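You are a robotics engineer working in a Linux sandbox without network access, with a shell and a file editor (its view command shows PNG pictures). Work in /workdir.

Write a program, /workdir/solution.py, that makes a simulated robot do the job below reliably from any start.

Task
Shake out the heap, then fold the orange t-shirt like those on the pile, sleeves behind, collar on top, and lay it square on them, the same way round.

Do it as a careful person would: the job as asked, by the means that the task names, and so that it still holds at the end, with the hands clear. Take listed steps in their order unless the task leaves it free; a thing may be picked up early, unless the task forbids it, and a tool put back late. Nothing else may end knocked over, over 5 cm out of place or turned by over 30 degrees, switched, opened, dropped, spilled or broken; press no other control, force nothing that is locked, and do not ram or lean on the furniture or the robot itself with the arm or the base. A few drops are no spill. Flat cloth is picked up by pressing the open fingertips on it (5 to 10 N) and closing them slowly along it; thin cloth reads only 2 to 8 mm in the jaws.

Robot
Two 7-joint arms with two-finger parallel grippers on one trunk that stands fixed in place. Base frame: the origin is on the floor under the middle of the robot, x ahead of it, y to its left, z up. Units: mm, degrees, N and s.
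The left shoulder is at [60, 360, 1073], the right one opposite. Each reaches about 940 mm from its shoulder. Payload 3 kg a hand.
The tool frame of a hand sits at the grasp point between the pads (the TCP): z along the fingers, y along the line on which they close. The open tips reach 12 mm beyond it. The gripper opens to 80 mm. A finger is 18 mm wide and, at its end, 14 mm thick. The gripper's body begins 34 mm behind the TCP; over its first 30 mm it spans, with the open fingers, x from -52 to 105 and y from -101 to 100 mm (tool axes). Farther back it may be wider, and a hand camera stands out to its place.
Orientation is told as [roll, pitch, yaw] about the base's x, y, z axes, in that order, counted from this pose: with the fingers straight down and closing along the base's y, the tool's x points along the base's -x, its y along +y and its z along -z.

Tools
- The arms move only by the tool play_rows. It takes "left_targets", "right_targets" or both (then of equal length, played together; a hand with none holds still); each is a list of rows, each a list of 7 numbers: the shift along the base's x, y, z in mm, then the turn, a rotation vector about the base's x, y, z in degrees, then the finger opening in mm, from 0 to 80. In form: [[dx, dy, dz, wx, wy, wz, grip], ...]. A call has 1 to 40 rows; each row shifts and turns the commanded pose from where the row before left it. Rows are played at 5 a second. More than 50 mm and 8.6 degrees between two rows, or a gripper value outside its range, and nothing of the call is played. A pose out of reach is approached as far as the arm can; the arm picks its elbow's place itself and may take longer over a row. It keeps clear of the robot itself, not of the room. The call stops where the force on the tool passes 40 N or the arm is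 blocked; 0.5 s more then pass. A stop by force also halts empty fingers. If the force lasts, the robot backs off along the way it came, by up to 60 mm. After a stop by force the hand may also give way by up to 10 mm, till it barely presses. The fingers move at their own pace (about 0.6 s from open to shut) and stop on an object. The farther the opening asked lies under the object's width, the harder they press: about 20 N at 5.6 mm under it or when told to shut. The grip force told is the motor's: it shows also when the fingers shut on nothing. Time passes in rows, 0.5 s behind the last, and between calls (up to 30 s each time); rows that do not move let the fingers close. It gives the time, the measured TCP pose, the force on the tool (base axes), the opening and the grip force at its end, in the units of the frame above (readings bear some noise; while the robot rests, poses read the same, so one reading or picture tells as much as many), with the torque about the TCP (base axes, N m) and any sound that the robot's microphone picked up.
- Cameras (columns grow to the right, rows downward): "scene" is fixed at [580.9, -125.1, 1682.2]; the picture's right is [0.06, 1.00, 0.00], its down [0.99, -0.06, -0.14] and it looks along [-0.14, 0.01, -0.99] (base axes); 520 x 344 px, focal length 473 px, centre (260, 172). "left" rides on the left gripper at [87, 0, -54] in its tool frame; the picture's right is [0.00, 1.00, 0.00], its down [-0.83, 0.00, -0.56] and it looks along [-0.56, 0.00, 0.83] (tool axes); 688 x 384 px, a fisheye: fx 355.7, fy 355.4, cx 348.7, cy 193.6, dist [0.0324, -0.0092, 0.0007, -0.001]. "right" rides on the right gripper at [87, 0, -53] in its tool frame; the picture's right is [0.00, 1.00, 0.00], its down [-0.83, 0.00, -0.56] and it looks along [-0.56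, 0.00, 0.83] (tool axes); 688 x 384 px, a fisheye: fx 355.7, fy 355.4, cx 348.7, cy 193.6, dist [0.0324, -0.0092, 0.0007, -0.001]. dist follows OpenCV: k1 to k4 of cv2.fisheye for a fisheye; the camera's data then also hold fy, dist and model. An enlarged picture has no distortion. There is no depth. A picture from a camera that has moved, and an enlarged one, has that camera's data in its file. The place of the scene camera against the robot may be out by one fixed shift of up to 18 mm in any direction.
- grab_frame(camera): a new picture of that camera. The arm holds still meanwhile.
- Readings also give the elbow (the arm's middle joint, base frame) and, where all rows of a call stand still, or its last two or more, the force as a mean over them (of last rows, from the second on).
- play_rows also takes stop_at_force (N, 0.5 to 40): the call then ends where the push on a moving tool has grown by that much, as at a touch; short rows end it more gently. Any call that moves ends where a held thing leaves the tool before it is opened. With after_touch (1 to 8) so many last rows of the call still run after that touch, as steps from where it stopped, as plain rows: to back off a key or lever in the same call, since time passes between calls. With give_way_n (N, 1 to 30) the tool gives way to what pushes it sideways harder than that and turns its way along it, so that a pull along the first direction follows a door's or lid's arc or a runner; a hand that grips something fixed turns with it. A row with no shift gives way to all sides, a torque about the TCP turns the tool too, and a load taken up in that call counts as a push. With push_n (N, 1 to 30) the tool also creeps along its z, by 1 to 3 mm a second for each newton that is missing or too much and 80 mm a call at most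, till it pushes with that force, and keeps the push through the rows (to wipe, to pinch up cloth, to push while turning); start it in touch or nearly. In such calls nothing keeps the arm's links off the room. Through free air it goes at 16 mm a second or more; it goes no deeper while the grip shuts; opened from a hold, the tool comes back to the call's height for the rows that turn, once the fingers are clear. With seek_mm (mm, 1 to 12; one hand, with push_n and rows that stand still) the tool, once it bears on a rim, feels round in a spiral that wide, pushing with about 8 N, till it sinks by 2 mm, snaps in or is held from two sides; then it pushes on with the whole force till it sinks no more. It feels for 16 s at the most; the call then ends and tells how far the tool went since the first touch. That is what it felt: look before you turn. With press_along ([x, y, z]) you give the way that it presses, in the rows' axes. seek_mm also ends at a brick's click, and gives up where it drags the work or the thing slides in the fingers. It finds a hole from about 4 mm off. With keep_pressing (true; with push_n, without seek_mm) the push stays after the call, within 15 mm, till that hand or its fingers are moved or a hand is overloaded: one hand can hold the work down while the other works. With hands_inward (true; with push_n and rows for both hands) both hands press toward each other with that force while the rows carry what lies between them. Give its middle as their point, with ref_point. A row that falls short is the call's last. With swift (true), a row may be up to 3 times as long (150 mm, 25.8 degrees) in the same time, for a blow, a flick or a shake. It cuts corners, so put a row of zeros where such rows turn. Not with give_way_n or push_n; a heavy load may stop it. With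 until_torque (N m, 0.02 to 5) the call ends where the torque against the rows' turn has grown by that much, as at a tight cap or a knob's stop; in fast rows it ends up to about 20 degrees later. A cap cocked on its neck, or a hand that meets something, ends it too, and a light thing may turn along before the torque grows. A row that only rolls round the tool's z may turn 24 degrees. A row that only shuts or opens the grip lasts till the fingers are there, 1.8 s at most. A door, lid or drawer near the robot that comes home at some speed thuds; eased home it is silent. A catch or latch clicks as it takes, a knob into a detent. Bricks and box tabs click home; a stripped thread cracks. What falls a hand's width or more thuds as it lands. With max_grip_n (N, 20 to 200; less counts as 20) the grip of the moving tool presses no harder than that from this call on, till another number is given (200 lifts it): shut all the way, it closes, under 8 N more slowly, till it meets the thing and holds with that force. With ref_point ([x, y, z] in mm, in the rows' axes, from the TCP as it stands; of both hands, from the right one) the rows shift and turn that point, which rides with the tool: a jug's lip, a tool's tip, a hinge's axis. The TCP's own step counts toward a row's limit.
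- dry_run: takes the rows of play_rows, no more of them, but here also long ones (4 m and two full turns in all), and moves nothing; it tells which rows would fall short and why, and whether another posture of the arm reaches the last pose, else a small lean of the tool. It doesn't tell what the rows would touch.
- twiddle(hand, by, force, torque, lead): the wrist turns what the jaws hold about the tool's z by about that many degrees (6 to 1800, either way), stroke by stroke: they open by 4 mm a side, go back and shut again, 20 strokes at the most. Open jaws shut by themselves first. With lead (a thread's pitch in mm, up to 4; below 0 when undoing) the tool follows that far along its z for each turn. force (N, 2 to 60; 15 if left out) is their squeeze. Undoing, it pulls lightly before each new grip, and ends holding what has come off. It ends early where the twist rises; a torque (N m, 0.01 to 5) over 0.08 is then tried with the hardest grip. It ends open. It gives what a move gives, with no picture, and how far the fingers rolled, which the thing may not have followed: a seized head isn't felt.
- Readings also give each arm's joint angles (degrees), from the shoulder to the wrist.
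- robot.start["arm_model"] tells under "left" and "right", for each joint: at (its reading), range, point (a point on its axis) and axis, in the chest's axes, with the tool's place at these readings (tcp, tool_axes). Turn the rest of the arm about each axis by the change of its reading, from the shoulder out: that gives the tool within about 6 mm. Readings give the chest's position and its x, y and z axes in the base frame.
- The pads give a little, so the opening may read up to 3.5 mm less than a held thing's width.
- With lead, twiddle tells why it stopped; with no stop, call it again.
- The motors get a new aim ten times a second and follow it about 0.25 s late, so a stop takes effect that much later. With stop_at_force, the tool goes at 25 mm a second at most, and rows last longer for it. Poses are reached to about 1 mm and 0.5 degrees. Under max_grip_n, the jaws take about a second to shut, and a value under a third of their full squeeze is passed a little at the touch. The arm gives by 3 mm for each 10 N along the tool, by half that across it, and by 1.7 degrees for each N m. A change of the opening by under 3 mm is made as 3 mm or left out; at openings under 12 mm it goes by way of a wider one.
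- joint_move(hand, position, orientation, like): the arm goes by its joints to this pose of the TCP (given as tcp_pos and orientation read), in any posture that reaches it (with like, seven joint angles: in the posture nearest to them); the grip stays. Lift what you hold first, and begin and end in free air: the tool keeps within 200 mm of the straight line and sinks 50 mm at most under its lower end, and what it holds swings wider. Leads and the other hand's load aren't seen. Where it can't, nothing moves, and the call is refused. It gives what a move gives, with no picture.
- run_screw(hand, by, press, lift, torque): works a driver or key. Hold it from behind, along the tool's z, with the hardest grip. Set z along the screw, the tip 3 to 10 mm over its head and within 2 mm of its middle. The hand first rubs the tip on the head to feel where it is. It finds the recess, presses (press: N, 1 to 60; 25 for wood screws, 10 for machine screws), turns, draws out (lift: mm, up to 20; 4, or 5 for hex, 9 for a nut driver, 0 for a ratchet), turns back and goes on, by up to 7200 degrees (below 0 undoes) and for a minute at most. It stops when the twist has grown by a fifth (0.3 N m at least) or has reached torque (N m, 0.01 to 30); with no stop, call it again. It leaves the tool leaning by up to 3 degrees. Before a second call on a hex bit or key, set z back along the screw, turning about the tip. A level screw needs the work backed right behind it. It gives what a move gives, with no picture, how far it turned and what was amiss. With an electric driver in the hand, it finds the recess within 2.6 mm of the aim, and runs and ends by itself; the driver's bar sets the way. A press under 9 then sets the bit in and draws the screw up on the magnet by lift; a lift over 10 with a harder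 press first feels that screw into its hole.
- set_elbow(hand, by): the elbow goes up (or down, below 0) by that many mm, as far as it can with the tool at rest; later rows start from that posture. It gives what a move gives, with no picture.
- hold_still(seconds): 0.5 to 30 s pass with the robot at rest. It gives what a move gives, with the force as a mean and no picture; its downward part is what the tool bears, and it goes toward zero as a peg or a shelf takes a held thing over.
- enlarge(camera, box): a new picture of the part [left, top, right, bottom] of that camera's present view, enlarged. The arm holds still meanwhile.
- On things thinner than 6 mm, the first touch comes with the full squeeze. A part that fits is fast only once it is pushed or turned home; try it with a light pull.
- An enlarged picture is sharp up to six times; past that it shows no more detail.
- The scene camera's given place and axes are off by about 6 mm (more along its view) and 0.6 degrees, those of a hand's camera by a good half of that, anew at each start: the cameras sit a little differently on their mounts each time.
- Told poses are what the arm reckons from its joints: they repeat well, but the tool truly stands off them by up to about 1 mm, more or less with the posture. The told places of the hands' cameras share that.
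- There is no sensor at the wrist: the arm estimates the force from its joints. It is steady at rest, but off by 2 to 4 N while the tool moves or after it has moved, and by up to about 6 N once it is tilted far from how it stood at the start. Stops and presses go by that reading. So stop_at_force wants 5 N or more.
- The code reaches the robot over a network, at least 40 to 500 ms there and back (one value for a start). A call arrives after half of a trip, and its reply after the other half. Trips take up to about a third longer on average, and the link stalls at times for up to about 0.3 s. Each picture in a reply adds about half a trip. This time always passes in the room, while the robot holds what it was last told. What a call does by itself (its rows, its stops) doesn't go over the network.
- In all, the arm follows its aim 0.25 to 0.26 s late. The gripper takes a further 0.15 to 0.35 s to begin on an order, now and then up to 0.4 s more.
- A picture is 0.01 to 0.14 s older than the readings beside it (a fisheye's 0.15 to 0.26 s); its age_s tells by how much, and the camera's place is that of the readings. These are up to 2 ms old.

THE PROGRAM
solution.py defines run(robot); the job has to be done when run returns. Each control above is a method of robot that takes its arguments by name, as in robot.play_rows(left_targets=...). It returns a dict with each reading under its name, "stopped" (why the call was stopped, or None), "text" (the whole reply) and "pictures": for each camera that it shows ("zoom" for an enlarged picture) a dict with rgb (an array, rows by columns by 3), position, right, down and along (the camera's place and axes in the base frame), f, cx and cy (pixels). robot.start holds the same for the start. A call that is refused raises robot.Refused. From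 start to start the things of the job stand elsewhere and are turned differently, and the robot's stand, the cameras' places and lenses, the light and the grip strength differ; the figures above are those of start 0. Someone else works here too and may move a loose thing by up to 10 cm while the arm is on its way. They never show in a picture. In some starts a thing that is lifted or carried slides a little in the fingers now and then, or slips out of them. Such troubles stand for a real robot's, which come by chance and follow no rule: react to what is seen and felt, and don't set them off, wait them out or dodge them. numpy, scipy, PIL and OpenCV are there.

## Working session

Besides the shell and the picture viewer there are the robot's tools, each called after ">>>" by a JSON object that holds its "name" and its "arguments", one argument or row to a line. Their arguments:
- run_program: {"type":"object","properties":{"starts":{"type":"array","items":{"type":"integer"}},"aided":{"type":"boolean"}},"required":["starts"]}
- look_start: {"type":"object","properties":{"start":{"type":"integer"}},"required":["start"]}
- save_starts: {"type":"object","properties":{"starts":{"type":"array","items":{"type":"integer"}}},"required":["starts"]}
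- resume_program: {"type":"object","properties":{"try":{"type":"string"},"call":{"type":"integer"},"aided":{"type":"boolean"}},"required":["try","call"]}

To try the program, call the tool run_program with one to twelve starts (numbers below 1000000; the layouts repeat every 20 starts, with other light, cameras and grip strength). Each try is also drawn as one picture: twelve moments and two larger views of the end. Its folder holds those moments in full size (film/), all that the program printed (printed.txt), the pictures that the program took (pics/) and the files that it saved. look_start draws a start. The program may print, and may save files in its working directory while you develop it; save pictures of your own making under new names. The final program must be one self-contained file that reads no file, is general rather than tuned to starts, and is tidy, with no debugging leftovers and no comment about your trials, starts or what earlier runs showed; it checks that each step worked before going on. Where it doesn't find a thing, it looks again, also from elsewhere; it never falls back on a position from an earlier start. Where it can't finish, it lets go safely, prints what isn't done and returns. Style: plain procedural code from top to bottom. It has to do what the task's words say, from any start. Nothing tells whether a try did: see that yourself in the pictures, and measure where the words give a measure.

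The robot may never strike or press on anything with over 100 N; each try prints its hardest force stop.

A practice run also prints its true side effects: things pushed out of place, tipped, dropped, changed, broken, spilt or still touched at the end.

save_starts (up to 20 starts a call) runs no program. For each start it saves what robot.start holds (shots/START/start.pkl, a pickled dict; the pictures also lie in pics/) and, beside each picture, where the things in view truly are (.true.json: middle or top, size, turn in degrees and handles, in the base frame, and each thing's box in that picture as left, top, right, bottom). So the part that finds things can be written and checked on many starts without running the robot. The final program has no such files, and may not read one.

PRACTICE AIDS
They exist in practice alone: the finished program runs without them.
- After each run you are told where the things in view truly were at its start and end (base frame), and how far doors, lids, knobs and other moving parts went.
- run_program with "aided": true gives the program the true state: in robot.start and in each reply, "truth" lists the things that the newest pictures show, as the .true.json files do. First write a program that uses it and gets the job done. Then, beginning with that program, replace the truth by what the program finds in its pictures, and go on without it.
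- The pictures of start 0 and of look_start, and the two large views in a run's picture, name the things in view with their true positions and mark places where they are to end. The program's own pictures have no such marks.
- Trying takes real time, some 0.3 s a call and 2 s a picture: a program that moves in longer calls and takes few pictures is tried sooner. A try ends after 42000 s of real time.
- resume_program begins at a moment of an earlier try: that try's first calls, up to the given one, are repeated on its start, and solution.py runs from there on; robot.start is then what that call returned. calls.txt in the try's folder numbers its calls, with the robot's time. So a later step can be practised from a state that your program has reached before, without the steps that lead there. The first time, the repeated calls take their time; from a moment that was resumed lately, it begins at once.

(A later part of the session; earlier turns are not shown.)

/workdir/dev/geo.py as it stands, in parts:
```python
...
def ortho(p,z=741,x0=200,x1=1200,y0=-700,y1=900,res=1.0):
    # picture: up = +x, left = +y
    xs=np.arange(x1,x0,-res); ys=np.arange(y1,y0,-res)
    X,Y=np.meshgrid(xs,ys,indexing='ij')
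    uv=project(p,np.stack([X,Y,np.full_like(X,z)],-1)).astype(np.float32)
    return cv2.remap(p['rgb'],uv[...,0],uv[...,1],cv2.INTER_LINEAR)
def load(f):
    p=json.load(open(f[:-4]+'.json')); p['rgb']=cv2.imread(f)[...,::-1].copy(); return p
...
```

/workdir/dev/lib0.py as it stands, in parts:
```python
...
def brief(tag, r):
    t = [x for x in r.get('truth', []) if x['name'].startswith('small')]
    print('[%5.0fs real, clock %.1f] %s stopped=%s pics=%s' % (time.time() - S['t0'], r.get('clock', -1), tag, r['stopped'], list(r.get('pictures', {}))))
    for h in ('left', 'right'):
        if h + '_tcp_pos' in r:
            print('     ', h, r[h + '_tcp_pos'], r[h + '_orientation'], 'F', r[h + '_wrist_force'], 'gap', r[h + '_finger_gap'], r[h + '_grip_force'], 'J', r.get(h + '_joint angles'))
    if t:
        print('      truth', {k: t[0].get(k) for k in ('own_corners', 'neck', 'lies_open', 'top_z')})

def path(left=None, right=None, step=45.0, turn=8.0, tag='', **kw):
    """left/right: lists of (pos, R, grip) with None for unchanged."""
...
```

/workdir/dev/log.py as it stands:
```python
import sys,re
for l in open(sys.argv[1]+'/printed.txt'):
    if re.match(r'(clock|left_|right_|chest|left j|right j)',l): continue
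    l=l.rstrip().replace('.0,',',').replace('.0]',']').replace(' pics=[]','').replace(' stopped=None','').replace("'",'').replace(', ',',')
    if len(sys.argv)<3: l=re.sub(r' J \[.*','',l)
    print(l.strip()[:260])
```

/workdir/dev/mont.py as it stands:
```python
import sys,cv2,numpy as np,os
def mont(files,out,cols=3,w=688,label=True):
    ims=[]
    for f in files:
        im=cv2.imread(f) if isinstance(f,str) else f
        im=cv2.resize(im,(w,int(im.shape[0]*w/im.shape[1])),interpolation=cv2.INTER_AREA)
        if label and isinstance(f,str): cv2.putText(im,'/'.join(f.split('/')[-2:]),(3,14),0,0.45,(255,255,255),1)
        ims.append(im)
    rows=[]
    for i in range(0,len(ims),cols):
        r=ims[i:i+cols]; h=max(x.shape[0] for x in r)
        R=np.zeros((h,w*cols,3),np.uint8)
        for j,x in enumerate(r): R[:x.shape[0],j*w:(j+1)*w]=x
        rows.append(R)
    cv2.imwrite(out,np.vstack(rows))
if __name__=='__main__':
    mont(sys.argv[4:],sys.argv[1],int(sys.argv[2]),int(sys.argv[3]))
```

```bash
ls /workdir/runs
```

```text
002_start1
003_start0
004_start0
004_start1
004_start4
004_start5
005_start1
006_start0
006_start1
006_start11
006_start12
006_start2
006_start3
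006_start4
006_start5
006_start6
006_start7
006_start8
006_start9
```

```bash
cd /workdir; python3 - <<'EOF'
import sys,glob; sys.path.insert(0,'dev')
from geo import *
rows=[]
for s in (0,1,2,3,4,5,6,7,8,9,11,12):
    ims=[]
    for f in sorted(glob.glob(f'runs/006_start{s}/*topzoom.pkl')):
        p,t=pickle.load(open(f,'rb'))
        o=ortho(p,742,350,900,-400,300,res=2.0)[...,::-1].copy()
        t=[x for x in t if x['name'].startswith('small')]
        if t:
            for k,c in zip('ABCDN',t[0]['own_corners']+[t[0]['neck']]):
                cv2.putText(o,k,(int((300-c[1])/2)-4,int((900-c[0])/2)+4),0,.4,(255,0,0),1)
        cv2.putText(o,str(s),(3,15),0,.6,(0,0,255),2)
        ims.append(o)
    while len(ims)<3: ims.append(np.zeros_like(ims[0]))
    rows.append(np.hstack(ims))
cv2.imwrite('pics/m.png',np.hstack([np.vstack(rows[:6]),np.vstack(rows[6:])]))
EOF
for s in 0 1 2 3 4 5 6 7 8 9 11 12; do echo "== $s" $(grep -E "^(variant|caught|ends)" runs/006_start$s/printed.txt | cut -c1-22); grep -A2 -E "\] (shut|pinch|press|up) " runs/006_start$s/printed.txt | grep -oE "\] (shut|pinch \w+|press|up) |gap [0-9.]+ [0-9.]+|clock [0-9.]+" | tr '\n' ' ' | sed 's/gap //g; s/clock/|/g; s/\] //g'; echo; done
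```

```text
== 0 variant 0 toward push caught 0 420.992897802 ends [0, 2] ends [3, 1]
| 15.1 pinch push  70.0 0.2 7.7 5.2 | 29.3 shut  3.1 20.0 4.7 20.2 | 63.2 pinch push  3.2 15.5 8.5 2.3 | 64.8 up  3.2 15.2 0.0 5.8 | 92.5 pinch push  0.0 15.4 0.0 15.6 | 94.5 up  0.0 15.9 0.0 15.1 
== 1 variant 1 away pos caught 0 465.565752606 ends [0, 2] ends [3, 2]
| 11.4 pinch push  69.9 0.0 4.0 21.7 | 25.1 shut  3.8 21.8 3.6 21.6 | 51.3 press  43.6 0.0 44.1 0.1 | 55.3 pinch pos  3.6 21.9 4.5 21.7 | 57.4 up  3.6 21.6 4.5 22.0 | 78.4 press  43.8 0.0 43.6 0.1 | 92.0 pinch pos  4.0 15.4 7.8 2.3 | 93.8 up  4.0 15.3 3.1 17.4 
== 2 variant 2 fling push caught 0 409.574718458 ends [0, 2] ends [0, 2]
| 14.6 pinch push  69.9 0.0 8.6 5.1 | 28.1 shut  0.0 29.3 4.2 30.8 | 57.3 pinch push  0.0 30.0 0.0 30.1 | 59.5 up  0.0 29.7 0.0 30.3 | 85.8 pinch push  0.0 30.2 0.0 30.5 | 88.2 up  0.0 30.1 0.0 30.9 
== 3 variant 3 toward pos caught 0 419.246681561 ends [0, 2] ends [3, 2]
| 9.0 pinch push  70.0 0.0 5.6 16.0 | 21.4 shut  2.6 23.8 4.3 23.9 | 42.8 press  44.2 0.5 43.9 0.1 | 51.7 pinch pos  3.6 19.8 2.3 11.2 | 52.9 up  3.6 20.3 2.3 11.3 | 74.1 press  43.6 0.1 43.6 0.0 | 78.8 pinch pos  2.6 16.7 3.6 23.5 | 79.9 up  2.6 16.2 3.6 23.8 
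== 4 variant 4 away push caught 0 415.606773284 ends [0, 2] ends [3, 2]
| 10.0 pinch push  70.1 0.0 3.8 36.6 | 26.8 shut  3.8 13.9 3.7 37.3 | 60.7 pinch push  3.8 37.0 2.2 17.2 | 62.8 up  3.8 37.0 2.2 17.3 | 89.7 pinch push  2.4 32.6 3.4 36.6 | 91.2 up  2.2 32.0 3.4 37.0 
== 5 variant 5 fling pos caught 0 447.521060956 ends [3, 2]
| 11.3 pinch push  69.9 0.0 4.9 40.1 | 24.2 shut  0.0 32.4 4.3 38.1 
== 6 variant 6 toward push caught 0 423.754799382 ends [0, 2] ends [3, 2]
| 14.9 pinch push  69.9 0.1 7.2 2.6 | 31.8 shut  3.1 7.2 3.8 25.3 | 56.4 pinch push  2.3 24.9 3.9 25.0 | 57.9 up  2.3 24.7 3.8 25.0 | 83.0 pinch push  2.3 24.8 3.6 15.5 | 84.3 up  2.3 25.1 3.6 15.5 
== 7 variant 7 away pos caught 0 449.634218003 ends [0, 2] ends [3, 2]
| 14.8 pinch push  69.9 0.1 7.6 5.4 | 30.3 shut  3.4 42.2 4.2 40.4 | 55.6 press  43.7 0.1 43.7 0.1 | 59.5 pinch pos  3.0 39.8 4.6 41.8 | 61.6 up  3.0 39.5 4.2 41.8 | 85.5 press  44.1 0.0 44.1 0.0 | 93.9 pinch pos  3.0 20.9 3.0 18.0 | 95.2 up  3.0 20.6 3.0 18.3 
== 8 variant 8 fling push caught 0 335.232963772 caught 2 421.637201869 ends [0, 2] ends [3, 2]
| 8.6 shut  70.0 0.1 5.3 39.1 | 24.5 shut  3.9 10.0 4.8 39.0 | 39.0 shut  3.9 9.6 1.7 35.2 | 70.9 pinch push  3.1 25.7 3.1 16.0 | 72.3 up  3.1 26.2 3.1 15.8 | 99.5 pinch push  2.8 39.6 4.2 39.1 | 101.5 up  2.8 38.5 4.2 38.8 
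== 9 variant 9 toward pos caught 0 291.386358637 caught 2 442.038233640 ends [0, 2] ends [3, 3]
| 10.0 shut  70.0 0.0 5.3 22.1 | 21.7 shut  2.6 21.8 4.8 21.9 | 38.5 shut  2.6 22.4 3.6 6.1 | 63.3 press  44.2 0.2 43.8 0.1 | 67.2 pinch pos  4.5 21.4 4.1 21.9 | 68.5 up  4.4 22.4 3.9 22.4 | 89.2 press  43.9 0.0 44.1 0.2 | 92.6 pinch pos  4.2 21.8 6.5 15.7 | 93.9 up  4.1 22.1 5.9 14.0 
== 11 variant 11 fling pos caught 3 267.185104375 caught 1 454.947975047 ends [3, 1] ends [3, 2]
| 8.3 shut  70.0 0.0 4.2 43.9 | 20.0 shut  2.2 44.2 4.0 44.0 | 36.6 shut  2.2 44.1 2.7 9.2 | 58.2 press  43.8 0.2 43.8 0.6 | 62.3 pinch pos  4.0 35.2 3.1 43.5 | 63.6 up  4.0 35.0 3.1 44.1 | 83.2 press  43.9 0.1 43.9 0.0 | 86.8 pinch pos  3.0 44.2 3.4 43.6 | 87.9 up  3.0 44.3 3.4 43.7 
== 12 variant 12 toward push caught 2 253.005414961 caught 0 452.170299776 ends [2, 0] ends [2, 3]
| 9.8 shut  70.0 0.0 4.4 45.4 | 23.5 shut  2.1 44.3 4.1 44.5 | 38.8 shut  2.1 45.0 2.4 45.1 | 65.7 pinch push  3.7 43.1 3.0 42.0 | 67.7 up  3.6 43.2 2.9 41.4 | 93.1 pinch push  2.4 33.9 3.1 42.0 | 94.6 up  2.4 33.9 3.1 41.6 
```

View /workdir/pics/m.png

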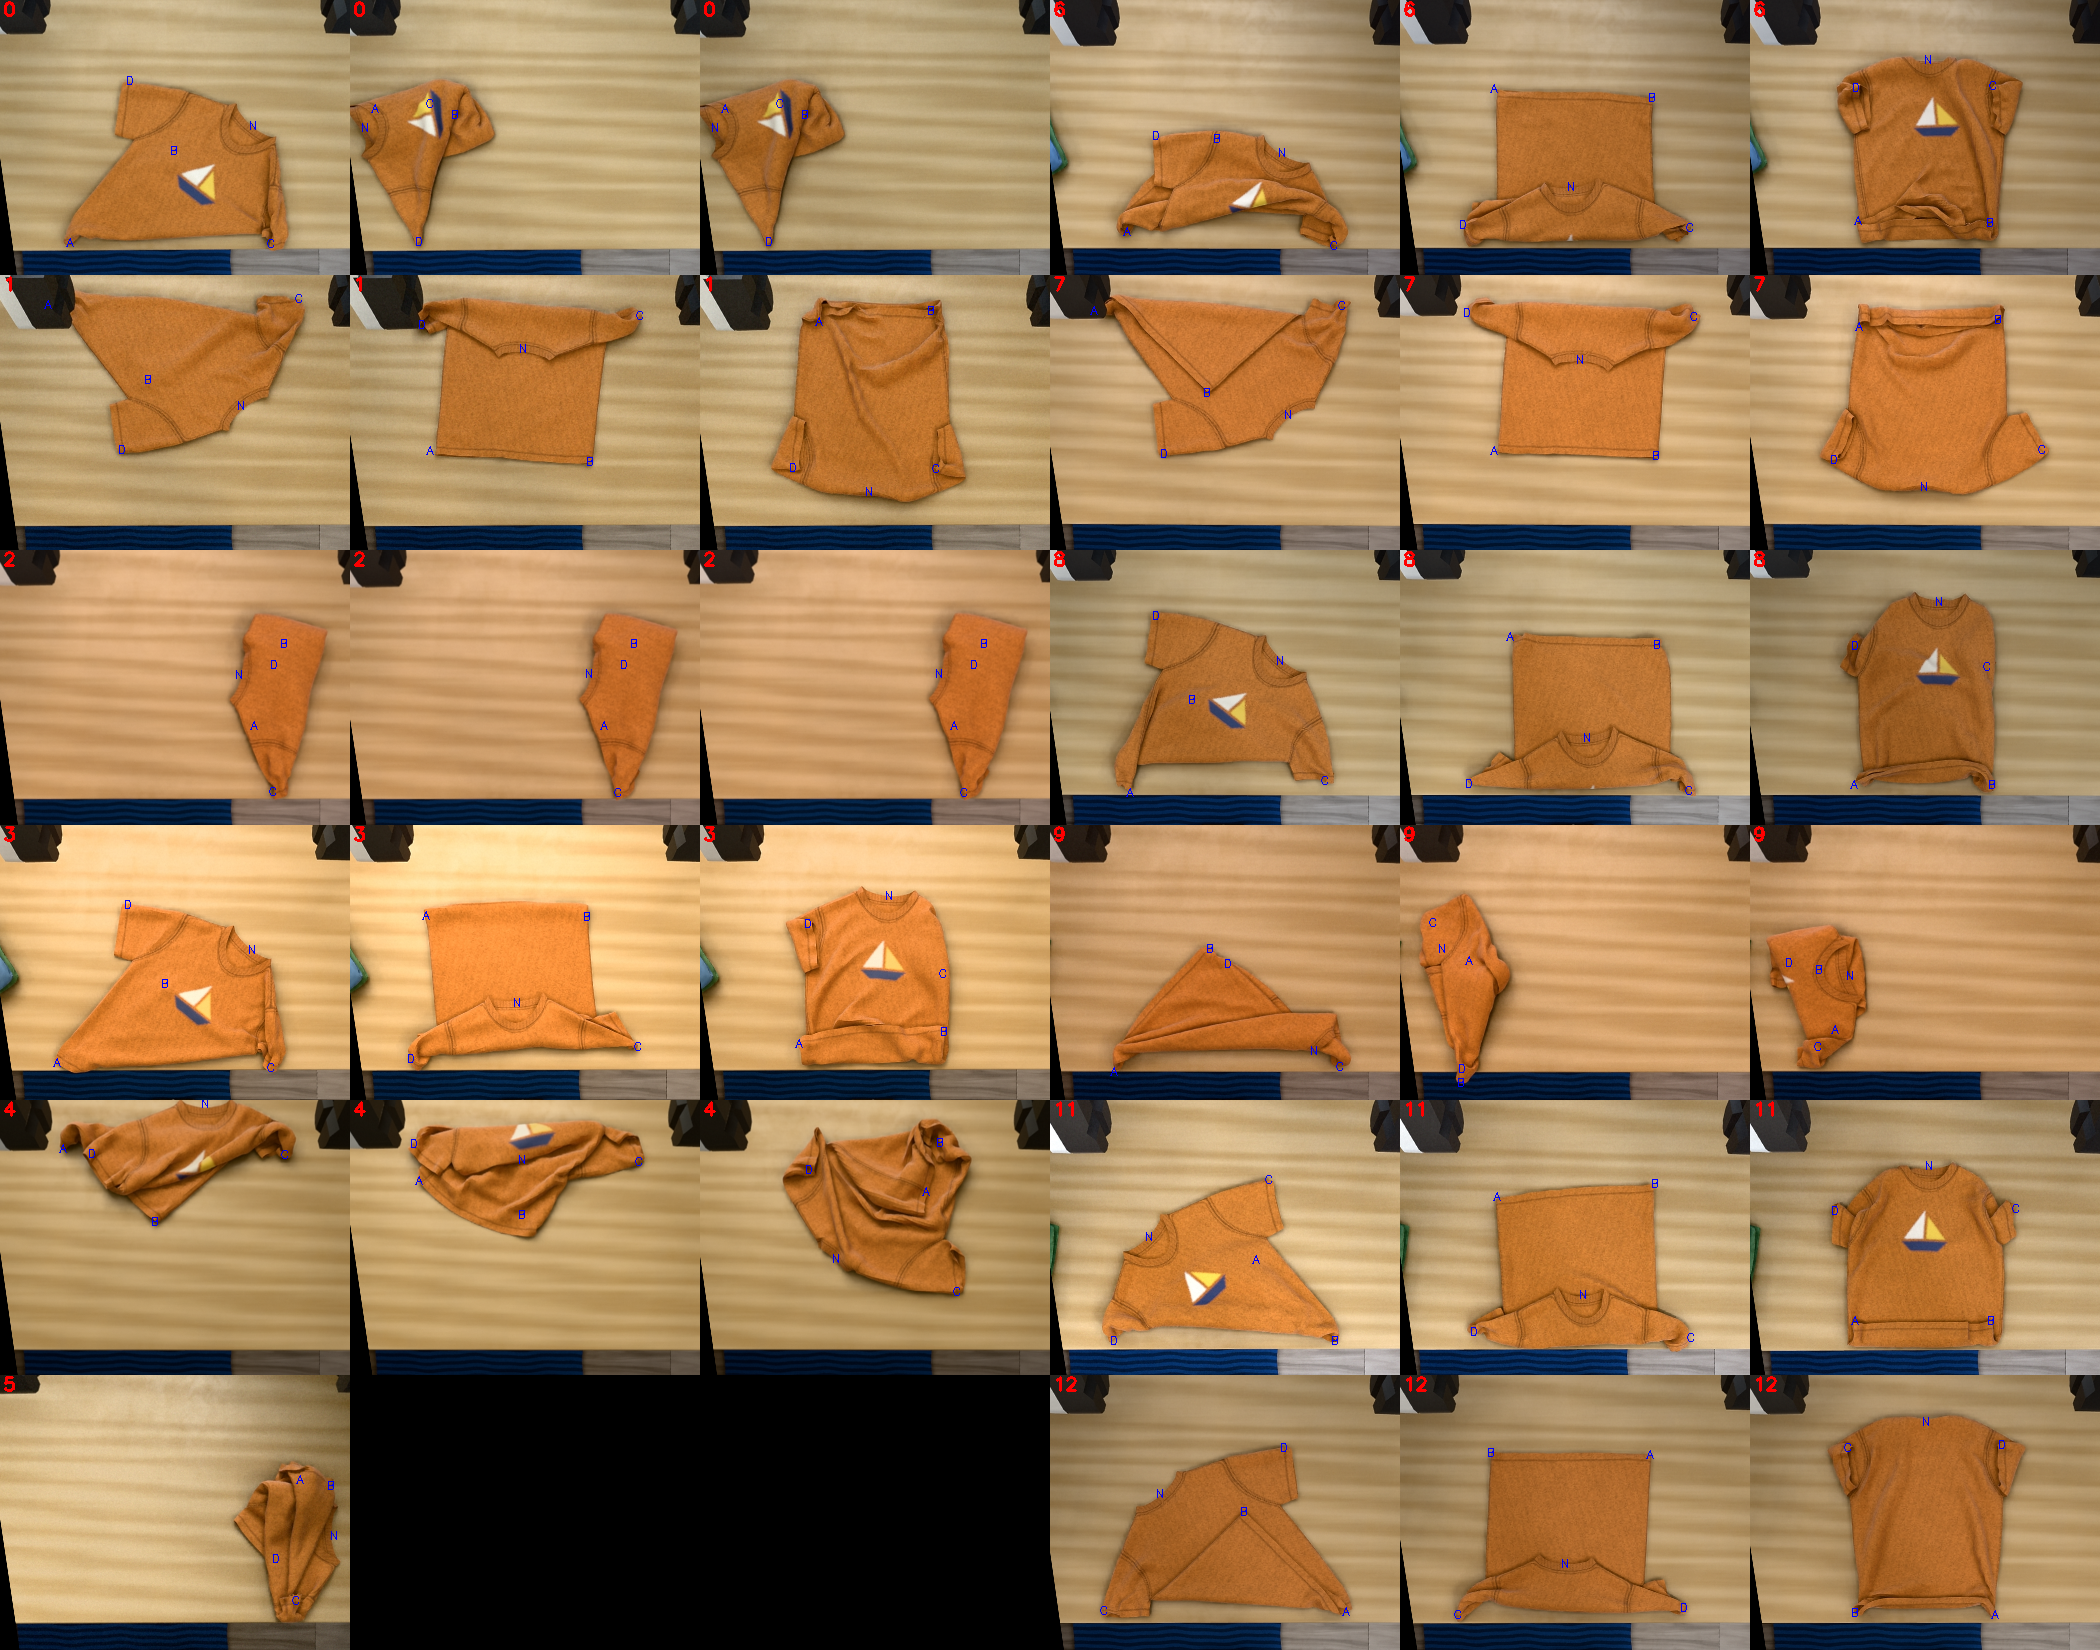

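```bash
cd /workdir; python3 - <<'EOF'
import sys,glob; sys.path.insert(0,'dev')
from geo import *
def grid(o,x1,y1,res):
    o=o[...,::-1].copy()
    for x in range(0,1300,50):
        r=int((x1-x)/res)
        for y in range(-600,900,50):
            c=int((y1-y)/res); cv2.circle(o,(c,r),1,(255,0,0),-1)
        cv2.putText(o,str(x),(0,r+4),0,.4,(0,0,255))
    for y in range(-600,900,50): cv2.putText(o,str(y),(int((y1-y)/res)-12,12),0,.4,(0,0,255))
    return o
ims=[]
for s,k in ((3,0),(12,2),(12,0)):
    f=sorted(glob.glob(f'runs/006_start{s}/*topzoom.pkl'))[k]
    p,t=pickle.load(open(f,'rb'))
    ims.append(grid(ortho(p,744,380,860,-320,220,res=0.7),860,220,0.7))
p=load('runs/003_start0/pics/002_left.png')
ims.append(grid(ortho(p,780,380,860,190,730,res=0.7),860,730,0.7))
cv2.imwrite('pics/m.png',np.vstack([np.hstack(ims[:2]),np.hstack(ims[2:])]))
EOF
python3 dev/mont.py pics/m2.png 3 560 runs/006_start{2,5,4,9}/0[123]_*.png; for s in 2 5; do python3 dev/log.py runs/006_start$s | grep -A3 -E "\] (shake|pre|in|shut) " | head -16; done
```

```text
[  494s real,clock 22.4] shake (10 rows)
left [470.7,250.5,990.4] [-0.2,-80,-79.8] F [-0.2,4.5,2] gap 69.9 0.0
right [558.8,-29.7,1447.1] [0.3,-75.1,69.5] F [0.9,-0.4,-0.5] gap 4.2 30.7
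truth {own_corners: [[533,-64,1018],[611,65,1181],[559,-28,1427],[569,34,1039]],neck: [478,19,1280],lies_open: 0.1,top_z: 1467.0}
--
[  542s real,clock 24.4] pre (4 rows)
left [505.7,91.1,1065.1] [-0.5,-80,-79.6] F [-1.7,3.6,3.7] gap 60.1 0.1
right [558.9,-29.6,1446.8] [0.3,-75.1,69.5] F [1.2,-0.6,0.1] gap 4.2 30.9
truth {own_corners: [[532,-66,1018],[609,65,1181],[560,-28,1427],[567,33,1039]],neck: [478,20,1280],lies_open: 0.1,top_z: 1467.0}
--
[  593s real,clock 26.5] in (5 rows)
left [531.8,-68.1,1039.9] [-0.6,-80,-79.6] F [0.1,1.3,3.4] gap 60.1 0.0
right [558.7,-29.6,1446.8] [0.3,-75.1,69.5] F [0.5,-0.4,-0.5] gap 4.2 31.1
truth {own_corners: [[540,-100,1025],[604,58,1178],[559,-28,1427],[585,-47,1049]],neck: [484,18,1276],lies_open: 0.11,top_z: 1467.0}
[  632s real,clock 28.1] shut (1 rows)
left [531.6,-67.8,1040] [-0.4,-80.1,-79.6] F [0.7,1.5,3.5] gap 0.0 29.3
[  445s real,clock 18.9] shake (10 rows)
left [470,250,990.2] [-0.9,-80,-79.1] F [-0.8,0.6,2.3] gap 69.9 0.0
right [558.1,-31.1,1448.1] [0.1,-74.8,69.6] F [-1,-0.8,-0.6] gap 4.3 37.5
truth {own_corners: [[614,9,984],[489,-62,1149],[563,-18,1466],[526,-69,997]],neck: [625,-24,1227],lies_open: 0.09,top_z: 1476.0}
--
[  494s real,clock 20.6] pre (4 rows)
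left [586.5,163.7,1031.3] [-1.3,-79.9,-79] F [0.7,0.8,2.3] gap 59.9 0.2
right [557.5,-30.7,1448.2] [0,-74.9,69.6] F [-0.2,0.3,-1] gap 4.3 38.0
truth {own_corners: [[615,7,984],[489,-62,1149],[563,-17,1466],[526,-68,997]],neck: [625,-24,1227],lies_open: 0.09,top_z: 1476.0}
--
[  543s real,clock 22.5] in (5 rows)
left [615.3,5.6,1005.8] [1.9,-79.9,-81.6] F [0.4,1.3,1.7] gap 59.9 0.1
right [557.9,-31.2,1448] [0.1,-74.8,69.6] F [-1.1,1.8,-0.7] gap 4.3 37.1
truth {own_corners: [[618,-18,983],[489,-62,1149],[563,-18,1466],[524,-74,998]],neck: [623,-26,1226],lies_open: 0.09,top_z: 1476.0}
[  583s real,clock 24.2] shut (1 rows)
left [615.4,5.5,1005.6] [1.9,-79.8,-81.5] F [1,0.9,1.4] gap 0.0 32.4
```

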